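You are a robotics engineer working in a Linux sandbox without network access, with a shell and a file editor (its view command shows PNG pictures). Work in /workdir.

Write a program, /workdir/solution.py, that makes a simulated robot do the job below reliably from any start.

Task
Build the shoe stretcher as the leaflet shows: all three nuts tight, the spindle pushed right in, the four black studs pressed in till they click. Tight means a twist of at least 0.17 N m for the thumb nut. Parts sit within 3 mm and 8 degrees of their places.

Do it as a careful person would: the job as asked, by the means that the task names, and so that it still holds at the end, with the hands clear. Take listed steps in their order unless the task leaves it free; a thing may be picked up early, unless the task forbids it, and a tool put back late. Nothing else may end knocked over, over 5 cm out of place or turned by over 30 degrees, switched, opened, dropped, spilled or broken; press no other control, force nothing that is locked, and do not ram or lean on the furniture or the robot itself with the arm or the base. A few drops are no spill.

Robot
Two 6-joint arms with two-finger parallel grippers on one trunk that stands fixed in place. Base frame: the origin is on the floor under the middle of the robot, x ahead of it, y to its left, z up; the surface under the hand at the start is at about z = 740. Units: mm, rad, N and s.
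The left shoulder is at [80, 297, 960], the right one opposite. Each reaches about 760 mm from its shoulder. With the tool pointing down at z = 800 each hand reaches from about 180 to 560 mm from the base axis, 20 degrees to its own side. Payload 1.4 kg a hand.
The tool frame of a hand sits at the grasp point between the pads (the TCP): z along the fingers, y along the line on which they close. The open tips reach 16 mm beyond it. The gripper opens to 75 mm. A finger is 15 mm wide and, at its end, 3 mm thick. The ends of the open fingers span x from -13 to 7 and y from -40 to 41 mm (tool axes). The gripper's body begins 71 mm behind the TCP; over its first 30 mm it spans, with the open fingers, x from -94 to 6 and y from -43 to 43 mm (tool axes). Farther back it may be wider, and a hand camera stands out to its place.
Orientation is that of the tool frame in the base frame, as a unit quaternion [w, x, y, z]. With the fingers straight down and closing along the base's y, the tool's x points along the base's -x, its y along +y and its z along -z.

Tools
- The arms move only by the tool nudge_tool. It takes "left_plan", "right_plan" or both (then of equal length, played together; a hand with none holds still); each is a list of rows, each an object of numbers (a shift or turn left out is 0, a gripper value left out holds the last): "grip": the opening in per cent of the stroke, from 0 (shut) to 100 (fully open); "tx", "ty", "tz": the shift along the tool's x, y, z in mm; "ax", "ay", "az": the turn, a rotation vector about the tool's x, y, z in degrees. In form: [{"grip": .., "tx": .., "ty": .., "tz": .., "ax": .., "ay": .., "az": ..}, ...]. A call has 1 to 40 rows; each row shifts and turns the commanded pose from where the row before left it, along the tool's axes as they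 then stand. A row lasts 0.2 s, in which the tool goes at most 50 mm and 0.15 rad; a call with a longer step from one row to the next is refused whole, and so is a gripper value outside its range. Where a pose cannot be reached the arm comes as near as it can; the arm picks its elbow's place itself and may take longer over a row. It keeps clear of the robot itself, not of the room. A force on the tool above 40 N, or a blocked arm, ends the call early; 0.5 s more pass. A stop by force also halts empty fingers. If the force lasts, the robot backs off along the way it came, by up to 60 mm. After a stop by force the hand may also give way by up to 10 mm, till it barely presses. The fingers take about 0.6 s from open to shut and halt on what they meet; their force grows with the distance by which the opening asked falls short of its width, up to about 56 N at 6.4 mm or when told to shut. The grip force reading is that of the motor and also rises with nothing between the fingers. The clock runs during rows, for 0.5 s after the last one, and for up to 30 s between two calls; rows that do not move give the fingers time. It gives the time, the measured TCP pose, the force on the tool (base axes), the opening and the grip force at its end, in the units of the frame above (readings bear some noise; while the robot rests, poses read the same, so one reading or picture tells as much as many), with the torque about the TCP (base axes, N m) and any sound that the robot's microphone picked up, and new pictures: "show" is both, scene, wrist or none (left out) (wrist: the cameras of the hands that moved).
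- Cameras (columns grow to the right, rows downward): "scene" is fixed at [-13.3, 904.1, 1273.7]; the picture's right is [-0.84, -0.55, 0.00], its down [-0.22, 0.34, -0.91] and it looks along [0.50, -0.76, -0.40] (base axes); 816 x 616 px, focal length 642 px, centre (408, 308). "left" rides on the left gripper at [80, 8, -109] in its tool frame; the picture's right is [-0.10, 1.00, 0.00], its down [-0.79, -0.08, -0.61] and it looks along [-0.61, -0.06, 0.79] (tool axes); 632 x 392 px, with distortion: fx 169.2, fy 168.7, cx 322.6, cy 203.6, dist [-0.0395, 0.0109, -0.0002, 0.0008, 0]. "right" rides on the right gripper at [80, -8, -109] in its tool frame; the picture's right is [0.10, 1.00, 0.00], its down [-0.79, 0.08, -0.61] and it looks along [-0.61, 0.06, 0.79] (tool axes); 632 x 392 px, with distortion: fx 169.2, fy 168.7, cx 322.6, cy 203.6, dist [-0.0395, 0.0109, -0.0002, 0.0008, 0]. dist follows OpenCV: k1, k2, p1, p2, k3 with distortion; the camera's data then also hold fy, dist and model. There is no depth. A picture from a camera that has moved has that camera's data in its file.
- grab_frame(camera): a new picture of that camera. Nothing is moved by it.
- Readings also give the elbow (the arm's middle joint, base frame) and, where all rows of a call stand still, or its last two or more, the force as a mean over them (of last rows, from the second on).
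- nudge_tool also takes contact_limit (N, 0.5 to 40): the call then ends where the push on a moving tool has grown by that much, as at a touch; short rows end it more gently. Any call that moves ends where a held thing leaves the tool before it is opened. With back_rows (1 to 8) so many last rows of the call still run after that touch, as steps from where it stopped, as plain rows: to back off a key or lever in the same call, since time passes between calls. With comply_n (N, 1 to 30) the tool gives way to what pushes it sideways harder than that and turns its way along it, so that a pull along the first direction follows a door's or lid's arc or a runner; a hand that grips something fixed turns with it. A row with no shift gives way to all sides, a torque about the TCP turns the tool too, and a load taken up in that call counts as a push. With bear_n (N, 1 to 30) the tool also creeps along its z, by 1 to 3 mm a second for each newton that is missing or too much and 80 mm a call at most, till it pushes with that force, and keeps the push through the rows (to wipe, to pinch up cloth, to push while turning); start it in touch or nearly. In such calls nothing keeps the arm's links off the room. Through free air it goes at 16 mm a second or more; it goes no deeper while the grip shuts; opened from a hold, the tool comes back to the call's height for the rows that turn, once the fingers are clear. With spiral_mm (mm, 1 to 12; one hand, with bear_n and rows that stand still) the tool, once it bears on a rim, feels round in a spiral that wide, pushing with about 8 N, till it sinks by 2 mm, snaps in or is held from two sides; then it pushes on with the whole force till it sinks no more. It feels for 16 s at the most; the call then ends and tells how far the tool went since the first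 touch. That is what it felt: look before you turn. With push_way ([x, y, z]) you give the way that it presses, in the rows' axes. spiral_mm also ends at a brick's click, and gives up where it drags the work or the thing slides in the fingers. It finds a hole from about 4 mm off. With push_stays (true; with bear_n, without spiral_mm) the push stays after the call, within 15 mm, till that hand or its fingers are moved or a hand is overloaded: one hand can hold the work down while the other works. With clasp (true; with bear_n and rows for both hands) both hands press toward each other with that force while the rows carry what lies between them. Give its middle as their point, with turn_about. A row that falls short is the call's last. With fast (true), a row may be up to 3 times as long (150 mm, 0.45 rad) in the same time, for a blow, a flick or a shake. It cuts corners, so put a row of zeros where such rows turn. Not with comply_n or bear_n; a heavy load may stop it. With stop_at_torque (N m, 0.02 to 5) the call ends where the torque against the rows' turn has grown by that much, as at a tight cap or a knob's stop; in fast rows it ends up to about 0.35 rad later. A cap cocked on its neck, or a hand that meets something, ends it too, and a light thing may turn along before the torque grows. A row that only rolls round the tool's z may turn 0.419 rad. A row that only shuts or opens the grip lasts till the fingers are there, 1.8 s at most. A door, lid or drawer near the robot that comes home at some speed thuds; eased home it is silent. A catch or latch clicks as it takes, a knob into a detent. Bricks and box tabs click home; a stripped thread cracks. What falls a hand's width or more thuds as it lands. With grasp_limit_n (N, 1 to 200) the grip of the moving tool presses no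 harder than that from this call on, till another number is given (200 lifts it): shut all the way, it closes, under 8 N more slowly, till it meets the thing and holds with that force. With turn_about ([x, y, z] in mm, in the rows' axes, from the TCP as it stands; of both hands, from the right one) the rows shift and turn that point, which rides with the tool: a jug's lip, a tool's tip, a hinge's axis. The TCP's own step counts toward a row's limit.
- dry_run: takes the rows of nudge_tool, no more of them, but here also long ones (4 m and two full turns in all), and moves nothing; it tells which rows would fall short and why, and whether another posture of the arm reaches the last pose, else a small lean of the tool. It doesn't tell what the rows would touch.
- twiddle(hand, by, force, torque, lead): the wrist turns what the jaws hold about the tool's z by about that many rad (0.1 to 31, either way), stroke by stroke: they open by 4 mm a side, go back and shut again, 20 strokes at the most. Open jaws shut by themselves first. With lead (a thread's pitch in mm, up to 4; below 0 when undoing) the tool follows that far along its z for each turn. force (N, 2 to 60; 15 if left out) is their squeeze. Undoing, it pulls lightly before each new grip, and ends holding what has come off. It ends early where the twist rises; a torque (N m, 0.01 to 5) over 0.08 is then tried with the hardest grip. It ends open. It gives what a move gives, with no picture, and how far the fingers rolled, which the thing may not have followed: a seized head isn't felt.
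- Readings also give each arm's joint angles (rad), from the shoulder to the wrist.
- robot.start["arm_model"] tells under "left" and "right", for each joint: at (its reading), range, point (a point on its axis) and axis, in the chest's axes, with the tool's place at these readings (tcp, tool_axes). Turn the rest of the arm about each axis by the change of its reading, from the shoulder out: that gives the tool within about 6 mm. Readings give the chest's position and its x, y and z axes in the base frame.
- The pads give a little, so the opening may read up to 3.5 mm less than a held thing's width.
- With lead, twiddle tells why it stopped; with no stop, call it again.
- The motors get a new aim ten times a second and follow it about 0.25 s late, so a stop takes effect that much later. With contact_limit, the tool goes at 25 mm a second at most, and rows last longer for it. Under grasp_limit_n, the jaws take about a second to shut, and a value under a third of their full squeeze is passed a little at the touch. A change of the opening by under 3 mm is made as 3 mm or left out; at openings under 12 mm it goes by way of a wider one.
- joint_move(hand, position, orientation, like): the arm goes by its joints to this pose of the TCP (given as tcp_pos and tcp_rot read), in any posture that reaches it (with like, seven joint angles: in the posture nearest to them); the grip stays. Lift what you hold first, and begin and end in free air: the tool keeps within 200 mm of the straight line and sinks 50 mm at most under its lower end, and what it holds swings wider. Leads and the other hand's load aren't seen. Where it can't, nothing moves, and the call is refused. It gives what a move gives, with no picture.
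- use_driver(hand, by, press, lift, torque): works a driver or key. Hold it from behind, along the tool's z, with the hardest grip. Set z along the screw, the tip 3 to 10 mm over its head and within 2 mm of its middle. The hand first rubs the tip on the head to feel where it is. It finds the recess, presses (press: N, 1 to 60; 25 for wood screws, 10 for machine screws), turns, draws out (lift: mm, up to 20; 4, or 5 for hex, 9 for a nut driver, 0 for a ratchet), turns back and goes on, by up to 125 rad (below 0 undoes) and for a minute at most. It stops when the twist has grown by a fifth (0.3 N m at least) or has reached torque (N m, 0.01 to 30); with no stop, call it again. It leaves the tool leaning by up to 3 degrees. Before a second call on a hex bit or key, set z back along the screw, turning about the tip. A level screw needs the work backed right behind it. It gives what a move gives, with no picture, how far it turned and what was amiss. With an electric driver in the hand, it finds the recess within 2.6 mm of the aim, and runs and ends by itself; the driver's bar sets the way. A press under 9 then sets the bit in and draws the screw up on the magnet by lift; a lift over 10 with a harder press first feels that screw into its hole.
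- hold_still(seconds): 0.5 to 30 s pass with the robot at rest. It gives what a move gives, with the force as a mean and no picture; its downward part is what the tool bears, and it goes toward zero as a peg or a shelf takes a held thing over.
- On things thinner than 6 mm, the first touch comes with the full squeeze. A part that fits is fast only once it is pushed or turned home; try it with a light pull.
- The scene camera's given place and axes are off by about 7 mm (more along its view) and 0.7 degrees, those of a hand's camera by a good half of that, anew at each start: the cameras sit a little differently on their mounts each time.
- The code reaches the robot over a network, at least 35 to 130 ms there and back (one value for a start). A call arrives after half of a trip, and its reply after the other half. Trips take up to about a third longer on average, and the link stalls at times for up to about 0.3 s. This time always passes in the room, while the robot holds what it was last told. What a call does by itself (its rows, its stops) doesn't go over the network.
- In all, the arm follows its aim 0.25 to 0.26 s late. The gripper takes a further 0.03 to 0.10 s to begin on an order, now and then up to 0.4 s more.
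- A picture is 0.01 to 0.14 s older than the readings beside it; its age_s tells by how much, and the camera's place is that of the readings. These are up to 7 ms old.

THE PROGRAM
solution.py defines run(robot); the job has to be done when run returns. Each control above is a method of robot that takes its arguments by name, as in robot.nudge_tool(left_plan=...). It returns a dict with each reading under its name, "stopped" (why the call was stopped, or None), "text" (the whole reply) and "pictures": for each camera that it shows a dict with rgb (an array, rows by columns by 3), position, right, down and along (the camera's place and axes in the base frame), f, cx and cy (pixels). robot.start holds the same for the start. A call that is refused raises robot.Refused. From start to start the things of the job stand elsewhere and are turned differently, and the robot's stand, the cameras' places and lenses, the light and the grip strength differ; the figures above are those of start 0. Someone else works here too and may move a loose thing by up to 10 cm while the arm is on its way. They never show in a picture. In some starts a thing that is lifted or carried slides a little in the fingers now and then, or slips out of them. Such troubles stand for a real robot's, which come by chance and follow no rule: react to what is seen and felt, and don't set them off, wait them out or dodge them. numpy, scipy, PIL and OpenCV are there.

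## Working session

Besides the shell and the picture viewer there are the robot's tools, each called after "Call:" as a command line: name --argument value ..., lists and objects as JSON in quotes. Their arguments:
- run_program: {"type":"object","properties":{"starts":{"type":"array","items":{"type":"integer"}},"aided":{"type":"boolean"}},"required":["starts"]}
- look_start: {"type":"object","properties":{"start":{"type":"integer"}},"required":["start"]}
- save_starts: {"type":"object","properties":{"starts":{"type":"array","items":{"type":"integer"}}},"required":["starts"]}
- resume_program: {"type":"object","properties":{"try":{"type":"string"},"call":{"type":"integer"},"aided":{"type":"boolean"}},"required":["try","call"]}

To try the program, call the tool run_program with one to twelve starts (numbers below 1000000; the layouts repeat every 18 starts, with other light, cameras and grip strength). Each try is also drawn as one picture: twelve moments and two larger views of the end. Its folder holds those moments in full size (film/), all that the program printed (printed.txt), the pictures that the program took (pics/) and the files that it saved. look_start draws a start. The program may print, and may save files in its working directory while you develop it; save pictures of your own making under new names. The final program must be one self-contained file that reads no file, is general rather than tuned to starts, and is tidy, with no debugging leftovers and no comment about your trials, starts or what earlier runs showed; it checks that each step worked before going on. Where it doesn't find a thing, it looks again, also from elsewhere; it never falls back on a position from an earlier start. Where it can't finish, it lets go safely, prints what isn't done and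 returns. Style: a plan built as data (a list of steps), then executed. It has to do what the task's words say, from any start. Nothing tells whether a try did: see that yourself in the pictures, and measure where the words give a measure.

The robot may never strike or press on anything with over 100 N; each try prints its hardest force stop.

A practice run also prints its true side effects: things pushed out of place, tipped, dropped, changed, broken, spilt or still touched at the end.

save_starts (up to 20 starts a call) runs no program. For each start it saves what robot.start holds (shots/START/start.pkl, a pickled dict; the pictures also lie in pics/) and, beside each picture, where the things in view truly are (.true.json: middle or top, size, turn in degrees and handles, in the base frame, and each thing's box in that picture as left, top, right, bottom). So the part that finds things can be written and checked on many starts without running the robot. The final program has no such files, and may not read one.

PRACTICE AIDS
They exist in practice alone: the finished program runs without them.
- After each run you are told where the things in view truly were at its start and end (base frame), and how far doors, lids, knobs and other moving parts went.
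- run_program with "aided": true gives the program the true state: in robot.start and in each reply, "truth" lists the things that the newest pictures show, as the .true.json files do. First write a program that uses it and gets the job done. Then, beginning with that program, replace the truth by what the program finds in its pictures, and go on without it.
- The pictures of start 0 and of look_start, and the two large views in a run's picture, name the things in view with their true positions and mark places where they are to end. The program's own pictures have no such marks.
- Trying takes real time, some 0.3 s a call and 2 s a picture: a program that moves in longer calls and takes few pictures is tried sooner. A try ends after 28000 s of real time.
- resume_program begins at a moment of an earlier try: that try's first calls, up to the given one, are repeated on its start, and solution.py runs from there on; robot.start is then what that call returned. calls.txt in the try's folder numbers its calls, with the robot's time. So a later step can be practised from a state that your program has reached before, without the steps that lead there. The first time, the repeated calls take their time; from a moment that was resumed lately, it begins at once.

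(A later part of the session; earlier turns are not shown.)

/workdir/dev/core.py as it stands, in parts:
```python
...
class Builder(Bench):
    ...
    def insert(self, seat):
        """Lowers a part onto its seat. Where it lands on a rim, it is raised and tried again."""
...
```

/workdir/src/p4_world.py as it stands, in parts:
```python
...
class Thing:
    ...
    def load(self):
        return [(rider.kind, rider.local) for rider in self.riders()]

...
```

Call:
run_program --starts '[2016,2034,2005,2023,2041,2006,2024,2010,2028,2046,2011,2003]' --aided true

```text
start 2016: the program ran to its end; ended at 156 s after 66 calls; force stops 0; side effects: none; picture: runs/026_start2016/film.png
truly, at the start (base frame, mm): stretcher frame middle [473.0, 122.0, 766.0], turned -100.0 degrees; left toe block middle [648.0, -169.0, 758.0], turned -105.0 degrees; right toe block middle [549.0, -120.0, 758.0], turned -106.0 degrees; brass bearing middle [715.0, 503.0, 755.0], turned -21.0 degrees; wedge middle [409.0, 319.0, 760.0], turned 163.0 degrees; heel block middle [480.0, 387.0, 757.0], turned -124.0 degrees; link plate middle [592.0, 283.0, 760.0], turned -3.0 degrees; spindle middle [658.0, 359.0, 764.0], turned -93.0 degrees; pressure stud middle [334.0, -91.0, 758.0], turned -90.0 degrees; pressure stud middle [334.0, -127.0, 758.0], turned -90.0 degrees; pressure stud middle [334.0, -163.0, 758.0], turned -90.0 degrees; pressure stud middle [334.0, -199.0, 758.0], turned -90.0 degrees; thumb nut middle [424.0, -143.0, 747.0], turned 97.0 degrees; thumb nut middle [421.0, -74.0, 747.0], turned 131.0 degrees; thumb nut middle [477.0, -318.0, 747.0], turned -124.0 degrees; black plug middle [362.0, -498.0, 746.0], turned -90.0 degrees
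truly, at the end (base frame, mm): stretcher frame middle [473.0, 122.0, 766.0], turned -100.0 degrees; left toe block middle [396.0, -322.0, 758.0], turned 120.0 degrees; right toe block middle [549.0, -120.0, 758.0], turned -106.0 degrees; brass bearing middle [415.0, 234.0, 755.0], turned -87.0 degrees; wedge middle [409.0, 319.0, 760.0], turned 163.0 degrees; heel block middle [480.0, 387.0, 757.0], turned -124.0 degrees; link plate middle [592.0, 283.0, 760.0], turned -3.0 degrees; spindle middle [658.0, 359.0, 764.0], turned -93.0 degrees; pressure stud middle [334.0, -91.0, 758.0], turned -90.0 degrees; pressure stud middle [334.0, -127.0, 758.0], turned -90.0 degrees; pressure stud middle [334.0, -163.0, 758.0], turned -90.0 degrees; pressure stud middle [334.0, -199.0, 758.0], turned -90.0 degrees; thumb nut middle [424.0, -143.0, 747.0], turned 97.0 degrees; thumb nut middle [421.0, -74.0, 747.0], turned 131.0 degrees; thumb nut middle [477.0, -318.0, 747.0], turned -124.0 degrees; black plug middle [362.0, -498.0, 746.0], turned -90.0 degrees
#22 far : the fingers did not close properly on the left toe
fetched left toe 42
fetched bearing 62
ok
rss 270 wall 387

start 2034: the program ran to its end; ended at 172 s after 68 calls; force stops 0; side effects: none; picture: runs/026_start2034/film.png
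truly, at the start (base frame, mm): stretcher frame middle [473.0, 122.0, 766.0], turned -100.0 degrees; left toe block middle [648.0, -169.0, 758.0], turned -105.0 degrees; right toe block middle [549.0, -120.0, 758.0], turned -106.0 degrees; brass bearing middle [715.0, 503.0, 755.0], turned -21.0 degrees; wedge middle [409.0, 319.0, 760.0], turned 163.0 degrees; heel block middle [481.0, 387.0, 757.0], turned -124.0 degrees; link plate middle [592.0, 283.0, 760.0], turned -3.0 degrees; spindle middle [658.0, 359.0, 764.0], turned -93.0 degrees; pressure stud middle [334.0, -91.0, 758.0], turned -90.0 degrees; pressure stud middle [334.0, -127.0, 758.0], turned -90.0 degrees; pressure stud middle [334.0, -163.0, 758.0], turned -90.0 degrees; pressure stud middle [333.0, -199.0, 758.0], turned -90.0 degrees; thumb nut middle [424.0, -143.0, 747.0], turned 97.0 degrees; thumb nut middle [421.0, -74.0, 747.0], turned 131.0 degrees; thumb nut middle [477.0, -318.0, 747.0], turned -124.0 degrees; black plug middle [362.0, -498.0, 746.0], turned -90.0 degrees
truly, at the end (base frame, mm): stretcher frame middle [473.0, 122.0, 766.0], turned -100.0 degrees; left toe block middle [395.0, -318.0, 758.0], turned 120.0 degrees; right toe block middle [549.0, -120.0, 758.0], turned -106.0 degrees; brass bearing middle [357.0, -3.0, 755.0], turned -90.0 degrees; wedge middle [409.0, 319.0, 760.0], turned 163.0 degrees; heel block middle [481.0, 387.0, 757.0], turned -124.0 degrees; link plate middle [592.0, 283.0, 760.0], turned -3.0 degrees; spindle middle [658.0, 359.0, 764.0], turned -93.0 degrees; pressure stud middle [334.0, -91.0, 758.0], turned -90.0 degrees; pressure stud middle [334.0, -127.0, 758.0], turned -90.0 degrees; pressure stud middle [334.0, -163.0, 758.0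], turned -90.0 degrees; pressure stud middle [333.0, -199.0, 758.0], turned -90.0 degrees; thumb nut middle [424.0, -143.0, 747.0], turned 97.0 degrees; thumb nut middle [421.0, -74.0, 747.0], turned 131.0 degrees; thumb nut middle [477.0, -318.0, 747.0], turned -124.0 degrees; black plug middle [362.0, -498.0, 746.0], turned -90.0 degrees
#21 far : the fingers did not close properly on the left toe
fetched left toe 43
fetched bearing 64
ok
rss 268 wall 386

start 2005: the program ran to its end; ended at 132 s after 51 calls; force stops 0; side effects: none; picture: runs/026_start2005/film.png
truly, at the start (base frame, mm): stretcher frame middle [461.0, -177.0, 766.0], turned -177.0 degrees; left toe block middle [657.0, -302.0, 758.0], turned -91.0 degrees; right toe block middle [565.0, -386.0, 758.0], turned -87.0 degrees; wedge middle [385.0, 340.0, 760.0], turned 176.0 degrees; heel block middle [561.0, -92.0, 757.0], turned 165.0 degrees; link plate middle [496.0, 68.0, 760.0], turned 9.0 degrees; spindle middle [544.0, 156.0, 764.0], turned -81.0 degrees; pressure stud middle [376.0, -353.0, 758.0], turned -90.0 degrees; pressure stud middle [375.0, -389.0, 758.0], turned -90.0 degrees; pressure stud middle [375.0, -425.0, 758.0], turned -90.0 degrees; pressure stud middle [375.0, -461.0, 758.0], turned -90.0 degrees; thumb nut middle [538.0, -283.0, 747.0], turned -149.0 degrees; thumb nut middle [371.0, -242.0, 747.0], turned -93.0 degrees; thumb nut middle [479.0, -417.0, 747.0], turned -117.0 degrees; plug block middle [375.0, -407.0, 747.0], turned -90.0 degrees; spindle board middle [502.0, 140.0, 753.0], turned -81.0 degrees
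truly, at the end (base frame, mm): stretcher frame middle [461.0, -177.0, 766.0], turned -177.0 degrees; left toe block middle [452.0, -309.0, 758.0], turned 90.0 degrees; right toe block middle [565.0, -386.0, 758.0], turned -87.0 degrees; brass bearing middle [359.0, -8.0, 755.0], turned -91.0 degrees; wedge middle [385.0, 340.0, 760.0], turned 176.0 degrees; heel block middle [561.0, -92.0, 757.0], turned 165.0 degrees; link plate middle [496.0, 68.0, 760.0], turned 9.0 degrees; spindle middle [544.0, 156.0, 764.0], turned -81.0 degrees; pressure stud middle [376.0, -353.0, 758.0], turned -90.0 degrees; pressure stud middle [375.0, -389.0, 758.0], turned -90.0 degrees; pressure stud middle [375.0, -425.0, 758.0], turned -90.0 degrees; pressure stud middle [375.0, -461.0, 758.0], turned -90.0 degrees; thumb nut middle [538.0, -283.0, 747.0], turned -149.0 degrees; thumb nut middle [371.0, -242.0, 747.0], turned -93.0 degrees; thumb nut middle [479.0, -417.0, 747.0], turned -117.0 degrees; plug block middle [375.0, -407.0, 747.0], turned -90.0 degrees
fetched left toe 30
fetched bearing 47
ok
rss 270 wall 345

start 2023: the program ran to its end; ended at 150 s after 62 calls; force stops 0; side effects: none; picture: runs/026_start2023/film.png
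truly, at the start (base frame, mm): stretcher frame middle [461.0, -177.0, 766.0], turned -177.0 degrees; left toe block middle [657.0, -302.0, 758.0], turned -91.0 degrees; right toe block middle [565.0, -386.0, 758.0], turned -87.0 degrees; brass bearing middle [763.0, 200.0, 755.0], turned -20.0 degrees; wedge middle [385.0, 340.0, 760.0], turned 176.0 degrees; heel block middle [561.0, -92.0, 757.0], turned 165.0 degrees; link plate middle [496.0, 68.0, 760.0], turned 9.0 degrees; spindle middle [544.0, 156.0, 764.0], turned -81.0 degrees; pressure stud middle [376.0, -353.0, 758.0], turned -90.0 degrees; pressure stud middle [375.0, -389.0, 758.0], turned -90.0 degrees; pressure stud middle [375.0, -425.0, 758.0], turned -90.0 degrees; pressure stud middle [375.0, -461.0, 758.0], turned -90.0 degrees; thumb nut middle [538.0, -283.0, 747.0], turned -149.0 degrees; thumb nut middle [371.0, -242.0, 747.0], turned -93.0 degrees; thumb nut middle [479.0, -417.0, 747.0], turned -117.0 degrees; black plug middle [362.0, -698.0, 746.0], turned -90.0 degrees
truly, at the end (base frame, mm): stretcher frame middle [461.0, -177.0, 766.0], turned -177.0 degrees; left toe block middle [462.0, -302.0, 758.0], turned 90.0 degrees; right toe block middle [565.0, -386.0, 758.0], turned -87.0 degrees; brass bearing middle [369.0, 1.0, 755.0], turned -121.0 degrees; wedge middle [385.0, 340.0, 760.0], turned 176.0 degrees; heel block middle [561.0, -92.0, 757.0], turned 165.0 degrees; link plate middle [496.0, 68.0, 760.0], turned 9.0 degrees; spindle middle [544.0, 156.0, 764.0], turned -81.0 degrees; pressure stud middle [376.0, -353.0, 758.0], turned -90.0 degrees; pressure stud middle [375.0, -389.0, 758.0], turned -90.0 degrees; pressure stud middle [375.0, -425.0, 758.0],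 turned -90.0 degrees; pressure stud middle [375.0, -461.0, 758.0], turned -90.0 degrees; thumb nut middle [538.0, -283.0, 747.0], turned -149.0 degrees; thumb nut middle [371.0, -242.0, 747.0], turned -93.0 degrees; thumb nut middle [479.0, -417.0, 747.0], turned -117.0 degrees; plug block middle [375.0, -407.0, 747.0], turned -90.0 degrees
fetched bearing 40
fetched left toe 58
ok
rss 254 wall 354

start 2041: the program ran to its end; ended at 137 s after 54 calls; force stops 0; side effects: none; picture: runs/026_start2041/film.png
truly, at the start (base frame, mm): stretcher frame middle [461.0, -177.0, 766.0], turned -177.0 degrees; left toe block middle [657.0, -302.0, 758.0], turned -91.0 degrees; right toe block middle [565.0, -386.0, 758.0], turned -87.0 degrees; brass bearing middle [763.0, 200.0, 755.0], turned -20.0 degrees; wedge middle [385.0, 340.0, 760.0], turned 176.0 degrees; heel block middle [561.0, -92.0, 757.0], turned 165.0 degrees; link plate middle [496.0, 68.0, 760.0], turned 9.0 degrees; spindle middle [544.0, 156.0, 764.0], turned -81.0 degrees; pressure stud middle [376.0, -353.0, 758.0], turned -90.0 degrees; pressure stud middle [375.0, -389.0, 758.0], turned -90.0 degrees; pressure stud middle [375.0, -425.0, 758.0], turned -90.0 degrees; pressure stud middle [375.0, -461.0, 758.0], turned -90.0 degrees; thumb nut middle [538.0, -283.0, 747.0], turned -149.0 degrees; thumb nut middle [371.0, -242.0, 747.0], turned -93.0 degrees; thumb nut middle [479.0, -417.0, 747.0], turned -117.0 degrees; plug block middle [375.0, -407.0, 747.0], turned -90.0 degrees
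truly, at the end (base frame, mm): stretcher frame middle [461.0, -177.0, 766.0], turned -177.0 degrees; left toe block middle [462.0, -309.0, 758.0], turned 90.0 degrees; right toe block middle [565.0, -386.0, 758.0], turned -87.0 degrees; brass bearing middle [367.0, -3.0, 755.0], turned -121.0 degrees; heel block middle [561.0, -92.0, 757.0], turned 165.0 degrees; link plate middle [496.0, 68.0, 760.0], turned 9.0 degrees; spindle middle [544.0, 156.0, 764.0], turned -81.0 degrees; pressure stud middle [376.0, -353.0, 758.0], turned -90.0 degrees; pressure stud middle [375.0, -389.0, 758.0], turned -90.0 degrees; pressure stud middle [375.0, -425.0, 758.0], turned -90.0 degrees; pressure stud middle [375.0, -461.0, 758.0], turned -90.0 degrees; thumb nut middle [538.0, -283.0, 747.0], turned -149.0 degrees; thumb nut middle [371.0, -242.0, 747.0], turned -93.0 degrees; thumb nut middle [479.0, -417.0, 747.0], turned -117.0 degrees; plug block middle [375.0, -407.0, 747.0], turned -90.0 degrees; black plug middle [362.0, -698.0, 746.0], turned -90.0 degrees
fetched left toe 30
fetched bearing 50
ok
rss 261 wall 338

start 2006: the program ran to its end; ended at 183 s after 43 calls; force stops 0; side effects: none; picture: runs/026_start2006/film.png
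truly, at the start (base frame, mm): stretcher frame middle [545.0, 51.0, 766.0], turned 105.0 degrees; left toe block middle [721.0, -159.0, 758.0], turned -66.0 degrees; right toe block middle [587.0, -254.0, 758.0], turned -74.0 degrees; brass bearing middle [437.0, 97.0, 755.0], turned 12.0 degrees; wedge middle [484.0, 262.0, 760.0], turned 172.0 degrees; heel block middle [422.0, -10.0, 757.0], turned 87.0 degrees; link plate middle [613.0, 263.0, 760.0], turned -25.0 degrees; spindle middle [703.0, 309.0, 764.0], turned -115.0 degrees; pressure stud middle [408.0, -144.0, 758.0], turned -77.0 degrees; pressure stud middle [416.0, -179.0, 758.0], turned -77.0 degrees; pressure stud middle [424.0, -214.0, 758.0], turned -77.0 degrees; pressure stud middle [432.0, -249.0, 758.0], turned -77.0 degrees; thumb nut middle [603.0, -128.0, 747.0], turned 72.0 degrees; thumb nut middle [450.0, -310.0, 747.0], turned -164.0 degrees; thumb nut middle [557.0, -434.0, 747.0], turned 139.0 degrees; black plug middle [412.0, -598.0, 746.0], turned -90.0 degrees
truly, at the end (base frame, mm): stretcher frame middle [545.0, 51.0, 766.0], turned 105.0 degrees; left toe block middle [737.0, -170.0, 758.0], turned -74.0 degrees; right toe block middle [587.0, -254.0, 758.0], turned -74.0 degrees; brass bearing middle [437.0, 97.0, 755.0], turned 12.0 degrees; wedge middle [484.0, 262.0, 760.0], turned 172.0 degrees; heel block middle [422.0, -10.0, 757.0], turned 87.0 degrees; link plate middle [613.0, 263.0, 760.0], turned -25.0 degrees; spindle middle [703.0, 309.0, 764.0], turned -115.0 degrees; pressure stud middle [408.0, -144.0, 758.0], turned -77.0 degrees; pressure stud middle [416.0, -179.0, 758.0], turned -77.0 degrees; pressure stud middle [424.0, -214.0, 758.0], turned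 -77.0 degrees; pressure stud middle [432.0, -249.0, 758.0], turned -77.0 degrees; thumb nut middle [603.0, -128.0, 747.0], turned 72.0 degrees; thumb nut middle [450.0, -310.0, 747.0], turned -164.0 degrees; thumb nut middle [557.0, -434.0, 747.0], turned 139.0 degrees; black plug middle [412.0, -598.0, 746.0], turned -90.0 degrees
#20 far : the fingers did not close properly on the left toe
#25 far : there is no way to bring the left toe
#27 far : there is no way to bring the left toe
#29 far : there is no way to bring the left toe
#31 far : there is no way to bring the left toe
#33 far : there is no way to bring the left toe
#36 far : there is no way to bring the left toe
#39 far : there is no way to bring the left toe
FAILED
rss 255 wall 428

start 2024: the program ran to its end; ended at 130 s after 47 calls; force stops 0; side effects: none; picture: runs/026_start2024/film.png
truly, at the start (base frame, mm): stretcher frame middle [545.0, 51.0, 766.0], turned 105.0 degrees; left toe block middle [721.0, -159.0, 758.0], turned -66.0 degrees; right toe block middle [587.0, -254.0, 758.0], turned -74.0 degrees; brass bearing middle [437.0, 97.0, 755.0], turned 12.0 degrees; wedge middle [484.0, 262.0, 760.0], turned 172.0 degrees; heel block middle [422.0, -10.0, 757.0], turned 87.0 degrees; link plate middle [613.0, 263.0, 760.0], turned -25.0 degrees; spindle middle [703.0, 309.0, 764.0], turned -115.0 degrees; pressure stud middle [408.0, -144.0, 758.0], turned -77.0 degrees; pressure stud middle [416.0, -179.0, 758.0], turned -77.0 degrees; pressure stud middle [424.0, -214.0, 758.0], turned -77.0 degrees; pressure stud middle [432.0, -249.0, 758.0], turned -77.0 degrees; thumb nut middle [603.0, -128.0, 747.0], turned 72.0 degrees; thumb nut middle [450.0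, -310.0, 747.0], turned -164.0 degrees; thumb nut middle [557.0, -434.0, 747.0], turned 139.0 degrees; black plug middle [412.0, -598.0, 746.0], turned -90.0 degrees
truly, at the end (base frame, mm): stretcher frame middle [545.0, 51.0, 766.0], turned 105.0 degrees; left toe block middle [539.0, -136.0, 758.0], turned -56.0 degrees; right toe block middle [579.0, -258.0, 758.0], turned -58.0 degrees; brass bearing middle [437.0, 97.0, 755.0], turned 12.0 degrees; wedge middle [484.0, 262.0, 760.0], turned 172.0 degrees; heel block middle [422.0, -10.0, 757.0], turned 87.0 degrees; link plate middle [613.0, 263.0, 760.0], turned -25.0 degrees; spindle middle [703.0, 309.0, 764.0], turned -115.0 degrees; pressure stud middle [408.0, -144.0, 758.0], turned -77.0 degrees; pressure stud middle [416.0, -179.0, 758.0], turned -77.0 degrees; pressure stud middle [424.0, -214.0, 758.0], turned -77.0 degrees; pressure stud middle [432.0, -249.0, 758.0], turned -77.0 degrees; thumb nut middle [603.0, -128.0, 747.0], turned 72.0 degrees; thumb nut middle [450.0, -310.0, 747.0], turned -164.0 degrees; thumb nut middle [557.0, -434.0, 747.0], turned 139.0 degrees; black plug middle [412.0, -598.0, 746.0], turned -90.0 degrees
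#20 far : the fingers did not close properly on the left toe
fetched left toe 41
ok
rss 257 wall 360

start 2010: the program ran to its end; ended at 89 s after 34 calls; force stops 0; side effects: none; picture: runs/026_start2010/film.png
truly, at the start (base frame, mm): stretcher frame middle [540.0, -91.0, 766.0], turned 117.0 degrees; left toe block middle [731.0, -337.0, 758.0], turned -106.0 degrees; right toe block middle [532.0, -331.0, 758.0], turned -82.0 degrees; brass bearing middle [343.0, 121.0, 755.0], turned -103.0 degrees; wedge middle [336.0, -33.0, 760.0], turned 41.0 degrees; heel block middle [402.0, 191.0, 757.0], turned -24.0 degrees; link plate middle [577.0, 171.0, 760.0], turned -21.0 degrees; spindle middle [663.0, 223.0, 764.0], turned -111.0 degrees; pressure stud middle [344.0, -305.0, 758.0], turned -90.0 degrees; pressure stud middle [344.0, -341.0, 758.0], turned -90.0 degrees; pressure stud middle [344.0, -377.0, 758.0], turned -90.0 degrees; pressure stud middle [344.0, -413.0, 758.0], turned -90.0 degrees; thumb nut middle [466.0, -248.0, 747.0], turned 13.0 degrees; thumb nut middle [449.0, -377.0, 747.0], turned 102.0 degrees; thumb nut middle [476.0, -453.0, 747.0], turned 56.0 degrees; plug block middle [344.0, -359.0, 747.0], turned -90.0 degrees
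truly, at the end (base frame, mm): stretcher frame middle [540.0, -91.0, 766.0], turned 117.0 degrees; left toe block middle [425.0, -175.0, 758.0], turned -179.0 degrees; right toe block middle [532.0, -331.0, 758.0], turned -82.0 degrees; brass bearing middle [343.0, 121.0, 755.0], turned -103.0 degrees; wedge middle [336.0, -33.0, 760.0], turned 41.0 degrees; heel block middle [402.0, 191.0, 757.0], turned -24.0 degrees; link plate middle [577.0, 171.0, 760.0], turned -21.0 degrees; spindle middle [663.0, 223.0, 764.0], turned -111.0 degrees; pressure stud middle [344.0, -305.0, 758.0], turned -90.0 degrees; pressure stud middle [344.0, -341.0, 758.0], turned -90.0 degrees; pressure stud middle [344.0, -377.0, 758.0], turned -90.0 degrees; pressure stud middle [344.0, -413.0, 758.0], turned -90.0 degrees; thumb nut middle [466.0, -248.0, 747.0], turned 13.0 degrees; thumb nut middle [449.0, -377.0, 747.0], turned 102.0 degrees; thumb nut middle [476.0, -453.0, 747.0], turned 56.0 degrees; plug block middle [344.0, -359.0, 747.0], turned -90.0 degrees
fetched left toe 30
ok
rss 268 wall 267

start 2028: the program ran to its end; ended at 85 s after 34 calls; force stops 0; side effects: none; picture: runs/026_start2028/film.png
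truly, at the start (base frame, mm): stretcher frame middle [540.0, -91.0, 766.0], turned 117.0 degrees; left toe block middle [731.0, -337.0, 758.0], turned -106.0 degrees; right toe block middle [532.0, -331.0, 758.0], turned -82.0 degrees; brass bearing middle [343.0, 121.0, 755.0], turned -103.0 degrees; wedge middle [336.0, -33.0, 760.0], turned 41.0 degrees; heel block middle [402.0, 191.0, 757.0], turned -24.0 degrees; link plate middle [577.0, 171.0, 760.0], turned -21.0 degrees; spindle middle [663.0, 223.0, 764.0], turned -111.0 degrees; pressure stud middle [344.0, -305.0, 758.0], turned -90.0 degrees; pressure stud middle [344.0, -341.0, 758.0], turned -90.0 degrees; pressure stud middle [344.0, -377.0, 758.0], turned -90.0 degrees; pressure stud middle [344.0, -413.0, 758.0], turned -90.0 degrees; thumb nut middle [466.0, -248.0, 747.0], turned 13.0 degrees; thumb nut middle [449.0, -377.0, 747.0], turned 102.0 degrees; thumb nut middle [476.0, -453.0, 747.0], turned 56.0 degrees; plug block middle [344.0, -359.0, 747.0], turned -90.0 degrees
truly, at the end (base frame, mm): stretcher frame middle [540.0, -91.0, 766.0], turned 117.0 degrees; left toe block middle [415.0, -183.0, 758.0], turned -179.0 degrees; right toe block middle [532.0, -331.0, 758.0], turned -82.0 degrees; brass bearing middle [343.0, 121.0, 755.0], turned -103.0 degrees; wedge middle [336.0, -33.0, 760.0], turned 41.0 degrees; heel block middle [402.0, 191.0, 757.0], turned -24.0 degrees; link plate middle [577.0, 171.0, 760.0], turned -21.0 degrees; spindle middle [663.0, 223.0, 764.0], turned -111.0 degrees; pressure stud middle [344.0, -305.0, 758.0], turned -90.0 degrees; pressure stud middle [344.0, -341.0, 758.0], turned -90.0 degrees; pressure stud middle [344.0, -377.0, 758.0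], turned -90.0 degrees; pressure stud middle [344.0, -413.0, 758.0], turned -90.0 degrees; thumb nut middle [466.0, -248.0, 747.0], turned 13.0 degrees; thumb nut middle [449.0, -377.0, 747.0], turned 102.0 degrees; thumb nut middle [476.0, -453.0, 747.0], turned 56.0 degrees; plug block middle [344.0, -359.0, 747.0], turned -90.0 degrees
fetched left toe 30
ok
rss 253 wall 258

start 2046: the program ran to its end; ended at 85 s after 34 calls; force stops 0; side effects: none; picture: runs/026_start2046/film.png
truly, at the start (base frame, mm): stretcher frame middle [540.0, -91.0, 766.0], turned 117.0 degrees; left toe block middle [731.0, -337.0, 758.0], turned -106.0 degrees; right toe block middle [532.0, -331.0, 758.0], turned -82.0 degrees; brass bearing middle [343.0, 121.0, 755.0], turned -103.0 degrees; wedge middle [336.0, -33.0, 760.0], turned 41.0 degrees; heel block middle [402.0, 191.0, 757.0], turned -24.0 degrees; link plate middle [577.0, 171.0, 760.0], turned -21.0 degrees; spindle middle [663.0, 223.0, 764.0], turned -111.0 degrees; pressure stud middle [344.0, -305.0, 758.0], turned -90.0 degrees; pressure stud middle [344.0, -341.0, 758.0], turned -90.0 degrees; pressure stud middle [344.0, -377.0, 758.0], turned -90.0 degrees; pressure stud middle [344.0, -413.0, 758.0], turned -90.0 degrees; thumb nut middle [466.0, -248.0, 747.0], turned 13.0 degrees; thumb nut middle [449.0, -377.0, 747.0], turned 102.0 degrees; thumb nut middle [476.0, -453.0, 747.0], turned 56.0 degrees; plug block middle [344.0, -359.0, 747.0], turned -90.0 degrees
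truly, at the end (base frame, mm): stretcher frame middle [540.0, -91.0, 766.0], turned 117.0 degrees; left toe block middle [426.0, -175.0, 758.0], turned -180.0 degrees; right toe block middle [586.0, -350.0, 758.0], turned -80.0 degrees; brass bearing middle [343.0, 121.0, 755.0], turned -103.0 degrees; wedge middle [336.0, -33.0, 760.0], turned 41.0 degrees; heel block middle [402.0, 191.0, 757.0], turned -24.0 degrees; link plate middle [577.0, 171.0, 760.0], turned -21.0 degrees; spindle middle [663.0, 223.0, 764.0], turned -111.0 degrees; pressure stud middle [344.0, -305.0, 758.0], turned -90.0 degrees; pressure stud middle [344.0, -341.0, 758.0], turned -90.0 degrees; pressure stud middle [344.0, -377.0, 758.0], turned -90.0 degrees; pressure stud middle [344.0, -413.0, 758.0], turned -90.0 degrees; thumb nut middle [466.0, -248.0, 747.0], turned 13.0 degrees; thumb nut middle [449.0, -377.0, 747.0], turned 102.0 degrees; thumb nut middle [476.0, -453.0, 747.0], turned 56.0 degrees; plug block middle [344.0, -359.0, 747.0], turned -90.0 degrees
fetched left toe 30
ok
rss 269 wall 255

start 2011: the program ran to its end; ended at 84 s after 38 calls; force stops 0; side effects: none; picture: runs/026_start2011/film.png
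truly, at the start (base frame, mm): stretcher frame middle [379.0, -18.0, 766.0], turned -122.0 degrees; left toe block middle [636.0, -282.0, 758.0], turned -82.0 degrees; right toe block middle [542.0, -281.0, 758.0], turned -86.0 degrees; brass bearing middle [519.0, 39.0, 755.0], turned 56.0 degrees; wedge middle [691.0, 176.0, 760.0], turned 61.0 degrees; heel block middle [609.0, -132.0, 757.0], turned 64.0 degrees; link plate middle [560.0, 140.0, 760.0], turned -3.0 degrees; spindle middle [625.0, 216.0, 764.0], turned -93.0 degrees; pressure stud middle [375.0, -195.0, 758.0], turned -76.0 degrees; pressure stud middle [384.0, -230.0, 758.0], turned -76.0 degrees; pressure stud middle [392.0, -264.0, 758.0], turned -76.0 degrees; pressure stud middle [401.0, -299.0, 758.0], turned -76.0 degrees; thumb nut middle [528.0, -148.0, 747.0], turned -131.0 degrees; thumb nut middle [486.0, -315.0, 747.0], turned 19.0 degrees; thumb nut middle [455.0, -438.0, 747.0], turned 64.0 degrees; black plug middle [362.0, -648.0, 746.0], turned -90.0 degrees
truly, at the end (base frame, mm): stretcher frame middle [379.0, -18.0, 766.0], turned -122.0 degrees; left toe block middle [636.0, -282.0, 758.0], turned -82.0 degrees; right toe block middle [542.0, -281.0, 758.0], turned -86.0 degrees; brass bearing middle [519.0, 39.0, 755.0], turned 56.0 degrees; wedge middle [367.0, 113.0, 760.0], turned 1.0 degrees; heel block middle [609.0, -132.0, 757.0], turned 64.0 degrees; link plate middle [560.0, 140.0, 760.0], turned -3.0 degrees; spindle middle [625.0, 216.0, 764.0], turned -93.0 degrees; pressure stud middle [375.0, -195.0, 758.0], turned -76.0 degrees; pressure stud middle [384.0, -230.0, 758.0], turned -76.0 degrees; pressure stud middle [392.0, -264.0, 758.0], turned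 -76.0 degrees; pressure stud middle [401.0, -299.0, 758.0], turned -76.0 degrees; thumb nut middle [528.0, -148.0, 747.0], turned -131.0 degrees; thumb nut middle [486.0, -315.0, 747.0], turned 19.0 degrees; thumb nut middle [455.0, -438.0, 747.0], turned 64.0 degrees; black plug middle [362.0, -648.0, 746.0], turned -90.0 degrees
fetched wedge 34
ok
rss 267 wall 221

start 2003: the program ran to its end; ended at 109 s after 53 calls; force stops 0; side effects: none; picture: runs/026_start2003/film.png
truly, at the start (base frame, mm): stretcher frame middle [557.0, -126.0, 766.0], turned 47.0 degrees; left toe block middle [616.0, -358.0, 758.0], turned -94.0 degrees; right toe block middle [498.0, -361.0, 758.0], turned -107.0 degrees; brass bearing middle [653.0, 147.0, 755.0], turned -141.0 degrees; wedge middle [683.0, 309.0, 760.0], turned 178.0 degrees; heel block middle [317.0, 33.0, 757.0], turned -33.0 degrees; link plate middle [526.0, 125.0, 760.0], turned 0.0 degrees; spindle middle [586.0, 204.0, 764.0], turned -90.0 degrees; pressure stud middle [340.0, -242.0, 758.0], turned -91.0 degrees; pressure stud middle [339.0, -278.0, 758.0], turned -91.0 degrees; pressure stud middle [339.0, -314.0, 758.0], turned -91.0 degrees; pressure stud middle [338.0, -350.0, 758.0], turned -91.0 degrees; thumb nut middle [315.0, -129.0, 747.0], turned -78.0 degrees; thumb nut middle [521.0, -261.0, 747.0], turned -80.0 degrees; thumb nut middle [397.0, -379.0, 747.0], turned -102.0 degrees; plug block middle [339.0, -296.0, 747.0], turned -91.0 degrees
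truly, at the end (base frame, mm): stretcher frame middle [557.0, -126.0, 766.0], turned 47.0 degrees; left toe block middle [616.0, -358.0, 758.0], turned -94.0 degrees; right toe block middle [498.0, -361.0, 758.0], turned -107.0 degrees; brass bearing middle [419.0, 217.0, 755.0], turned 180.0 degrees; wedge middle [366.0, -24.0, 760.0], turned 59.0 degrees; heel block middle [317.0, 33.0, 757.0], turned -33.0 degrees; pressure stud middle [340.0, -242.0, 758.0], turned -91.0 degrees; pressure stud middle [339.0, -278.0, 758.0], turned -91.0 degrees; pressure stud middle [339.0, -314.0, 758.0], turned -91.0 degrees; pressure stud middle [338.0, -350.0, 758.0], turned -91.0 degrees; thumb nut middle [315.0, -129.0, 747.0], turned -78.0 degrees; thumb nut middle [521.0, -261.0, 747.0], turned -80.0 degrees; thumb nut middle [397.0, -379.0, 747.0], turned -102.0 degrees; black plug middle [312.0, -648.0, 746.0], turned -90.0 degrees; plug block middle [339.0, -296.0, 747.0], turned -91.0 degrees; red plug middle [402.0, -640.0, 747.0], turned -90.0 degrees
fetched bearing 31
fetched wedge 49
ok
rss 267 wall 275
```

```bash
cd /workdir; for s in 2016 2034 2006 2024 2010 2023 2005; do echo "== $s"; grep -A100 "far 0" runs/026_start$s/trace.txt | grep -E "plan|grasped|SETB|LOST|choose|stopp|reach|heard|:F|set_down" | cut -c1-150 | head -12; done; for s in 2016 2034 2006 2024; do python - <<E
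import sys; sys.path.insert(0,'/workdir/dev'); import lg
print($s,[(e[0],e[3]['right_gripper_width'],[(t['centre'],t['yaw'],t['tilt']) for t in e[3]['truth'] if 'left toe' in t['name']]) for e in lg.load('026_start$s') if e[2].get('grasp_limit_n')==25 and 'right_plan' in e[2]])
E
done
```

```text
== 2016
#14 plan left toe [ 654. -173.  740.] y-106 right [ 635. -224.  760.] z[ 0.2  0.7 -0.6] yaw74 skew0 w34 o58
#22 SETBACK the fingers did not close properly on the left toe
#24 plan left toe [ 653. -173.  740.] y-106 right [ 634. -224.  760.] z[ 0.2  0.7 -0.6] yaw74 skew0 w34 o58
#27 plan left toe [ 662. -152.  740.] y-92 right [ 656. -179.  764.] z[ 0.4  0.5 -0.7] yaw73 skew27 w41 o75
#33  grasped left toe F[ 0. -1. -0.] Mz0.01 w39.6 lag[-1.   1.4 -2.2] off [-0.3 -0.3 -0.8]
#35  choose left toe True 0.66 moved [-6.5 -1.1 10.4 -2.2 -5.4  0.1]
#35  set_down left toe [ 400. -320.  740.] y120
#42 plan bearing [722. 495. 740.] y58 left [715. 491. 773.] z[ 0.7  0.3 -0.6] yaw43 skew28 w20 o70
#46 plan bearing [723. 499. 740.] y66 left [715. 498. 773.] z[ 0.8  0.1 -0.6] yaw-9 skew28 w22 o72
#53  grasped bearing F[8. 2. 0.] Mz-0.06 w19.5 lag[-1.  -0.  -2.4] off [-0.7  1.6  0.3]
#55  choose bearing True 0.54 moved [ 0.4  5.  -0.1  3.2  1.9  2.7]
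#55  set_down bearing [420. 220. 740.] y90
== 2034
#14 plan left toe [ 653. -166.  740.] y-105 right [ 634. -217.  760.] z[ 0.2  0.7 -0.6] yaw75 skew0 w34 o58
#21 SETBACK the fingers did not close properly on the left toe
#23 plan left toe [ 652. -165.  740.] y-105 right [ 634. -217.  760.] z[ 0.2  0.7 -0.6] yaw75 skew0 w34 o58
#26 plan left toe [ 648. -155.  740.] y-92 right [ 644. -180.  766.] z[ 0.3  0.3 -0.9] yaw-92 skew15 w41 o75
#33  grasped left toe F[ 0.  0. -1.] Mz0.00 w40.8 lag[ 0.5  0.5 -1. ] off [-0.1 -0.3  0.5]
#35  choose left toe True 0.81 moved [-13.6   0.2   5.6   0.   -3.8   1.2]
#35  set_down left toe [ 400. -320.  740.] y120
#43 plan bearing [717. 503. 740.] y149 left [710. 499. 773.] z[ 0.7  0.3 -0.6] yaw44 skew28 w22 o72
#48 plan bearing [721. 507. 740.] y158 left [713. 505. 773.] z[ 0.8  0.2 -0.6] yaw-7 skew28 w20 o70
#55  grasped bearing F[ 1. -0. -1.] Mz-0.01 w19.7 lag[-0.6  0.8 -1.4] off [ 0.4  0.6 -0.3]
#57  choose bearing True 0.78 moved [ 1.  -4.2  0.2 -1.3  0.5  0.9]
#57  set_down bearing [360.   0. 740.] y90
== 2006
#14 plan left toe [ 721. -156.  740.] y-66 right [ 690. -107.  761.] z[ 0.8 -0.  -0.6] yaw-21 skew57 w25 o75
#20 SETBACK the fingers did not close properly on the left toe
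#22 plan left toe [ 721. -155.  740.] y-66 right [ 690. -106.  761.] z[ 0.8 -0.  -0.6] yaw-21 skew57 w25 o75
#25 SETBACK there is no way to bring the left toe
#27 SETBACK there is no way to bring the left toe
#29 SETBACK there is no way to bring the left toe
#31 SETBACK there is no way to bring the left toe
#33 SETBACK there is no way to bring the left toe
#35 nudge_tool right hand out of reach, approached as far as the arm can: row 2 (row 2: the arm is stretched; short by 11.0 mm and 0.0 rad)
#36 SETBACK there is no way to bring the left toe
#38 nudge_tool right hand out of reach, approached as far as the arm can: row 1 (row 1: the arm is stretched; short by 7.0 mm and 0.0 rad)
#39 SETBACK there is no way to bring the left toe
== 2024
#14 plan left toe [ 721. -155.  740.] y-66 right [ 690. -106.  761.] z[ 0.8 -0.  -0.6] yaw-21 skew57 w25 o75
#20 SETBACK the fingers did not close properly on the left toe
#22 plan left toe [ 721. -155.  740.] y-66 right [ 690. -106.  761.] z[ 0.8 -0.  -0.6] yaw-21 skew57 w25 o75
#25 plan left toe [ 752. -153.  740.] y-52 right [ 710. -110.  761.] z[ 0.8 -0.  -0.6] yaw-22 skew43 w25 o75
#32  grasped left toe F[ 4.  1. -0.] Mz-0.01 w22.4 lag[-1.1 -1.1 -2.2] off [-2.2  0.   1.7]
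#34  choose left toe False 0.41 moved [ -9.5  -2.3 -41.6 -17.2 -36.7   4.8]
#34  set_down left toe [ 501. -130.  740.] y-90
#37  look r left toe:F0.32 (dz2 tilt1/5)
#41  look r left toe:F0.40
#41  LOST left toe [ 501. -129.  740.] y-90
== 2010
#14 plan left toe [ 727. -348.  740.] y-107 right [ 713. -372.  763.] z[ 0.7  0.3 -0.6] yaw43 skew43 w41 o75
#21  grasped left toe F[-0.  0.  1.] Mz-0.01 w48.4 lag[-1.1 -0.7 -2.4] off [-0.7 -0.5 -0.4]
#23  choose left toe True 0.72 moved [-10.    2.5  43.1   6.3 -15.3   1.3]
#23  set_down left toe [ 420. -181.  740.] y180
== 2023
#14 plan bearing [755. 208. 740.] y162 left [740. 213. 773.] z[ 0.7 -0.2 -0.6] yaw-18 skew0 w20 o44
#18  look l bearing:F0.37
#18  LOST bearing [761. 205. 740.] y163
#22 plan bearing [753. 204. 740.] y164 left [738. 208. 773.] z[ 0.7 -0.2 -0.6] yaw-16 skew0 w20 o44
#25 plan bearing [755. 207. 740.] y162 left [740. 211. 772.] z[ 0.8 -0.2 -0.6] yaw-33 skew10 w20 o70
#31  grasped bearing F[ 0.  0. -0.] Mz0.04 w19.7 lag[1.1 0.9 1.4] off [ 3.1 -1.8  0.7]
#33  choose bearing True 0.81 moved [-0.4 -0.7 -0.1  0.5 -0.1  3.3]
#33  set_down bearing [360.   0. 740.] y60
#40 plan left toe [ 655. -297.  740.] y-90 right [ 652. -318.  766.] z[ 0.3 -0.1 -1. ] yaw105 skew23 w41 o75
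#49  grasped left toe F[1. 1. 1.] Mz-0.01 w40.5 lag[-2.7  1.5 -3.3] off [ 1.  -1.5 -1.2]
#51  choose left toe True 0.64 moved [-9.2  0.5  3.1 -1.8 -2.3 -1.5]
#51  set_down left toe [ 459. -300.  740.] y90
== 2005
#14 plan left toe [ 657. -289.  740.] y-89 right [ 654. -310.  766.] z[ 0.3 -0.1 -1. ] yaw106 skew23 w41 o75
#21  grasped left toe F[8. 0. 0.] Mz-0.03 w41.2 lag[-1.1 -0.8 -2.7] off [-0.8 -0.3 -1.3]
#23  choose left toe True 0.75 moved [-12.1  -0.1  -0.9   0.5  -1.3  -0.6]
#23  set_down left toe [ 449. -300.  740.] y90
#30 plan bearing [754. 213. 740.] y145 left [743. 216. 763.] z[ 0.8 -0.2 -0.6] yaw-35 skew15 w20 o70
#38  grasped bearing F[ 5. -1.  1.] Mz-0.01 w19.7 lag[-0.4 -1.9 -0.8] off [0.1 0.4 1.3]
#40  choose bearing True 0.86 moved [-0.5 -1.6 -0.2 -0.5 -0.1  3.4]
#40  set_down bearing [350.   0. 740.] y90
2016 [(33, 39.6, [([667.0, -138.0, 759.0], -101.0, 0)])]
2034 [(33, 40.8, [([644.0, -157.0, 759.0], -91.0, 0)])]
2006 [(20, 0.0, [([737.0, -170.0, 758.0], -74.0, 0)])]
2024 [(20, 0.7, [([757.0, -157.0, 758.0], -53.0, 0)]), (32, 22.4, [([789.0, -140.0, 759.0], -21.0, 3)])]
```

```bash
cd /workdir; wc -l src/*.py
```

```text
     6 src/build.py
   100 src/exp.py
   161 src/hook.py
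    21 src/lab.py
    88 src/lab2.py
   111 src/p0_head.py
   276 src/p1_shapes.py
    47 src/p2_arm.py
   303 src/p3_see.py
   356 src/p4_world.py
    64 src/p5_site.py
   221 src/p6_plan.py
   160 src/p7_hand.py
   348 src/p8_job.py
   384 src/p9_build.py
    12 src/surv.py
  2658 total
## ctx7: tap (closed fingertips) for wedge/bearing/link/stud; watcher hand for spindle; starts 1000-1999 in the dev hook = drop tests; dev/plan2.py = planner test for fallen parts
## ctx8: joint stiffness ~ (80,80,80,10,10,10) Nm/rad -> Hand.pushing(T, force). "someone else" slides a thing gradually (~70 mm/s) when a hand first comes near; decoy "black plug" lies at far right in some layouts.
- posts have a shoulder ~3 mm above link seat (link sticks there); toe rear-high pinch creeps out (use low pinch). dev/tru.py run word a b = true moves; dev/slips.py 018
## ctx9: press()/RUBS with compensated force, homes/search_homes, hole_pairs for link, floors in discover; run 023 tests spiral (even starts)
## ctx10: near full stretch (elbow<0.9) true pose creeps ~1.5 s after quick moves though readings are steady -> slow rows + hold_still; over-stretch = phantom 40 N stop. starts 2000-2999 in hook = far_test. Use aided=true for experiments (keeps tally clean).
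```

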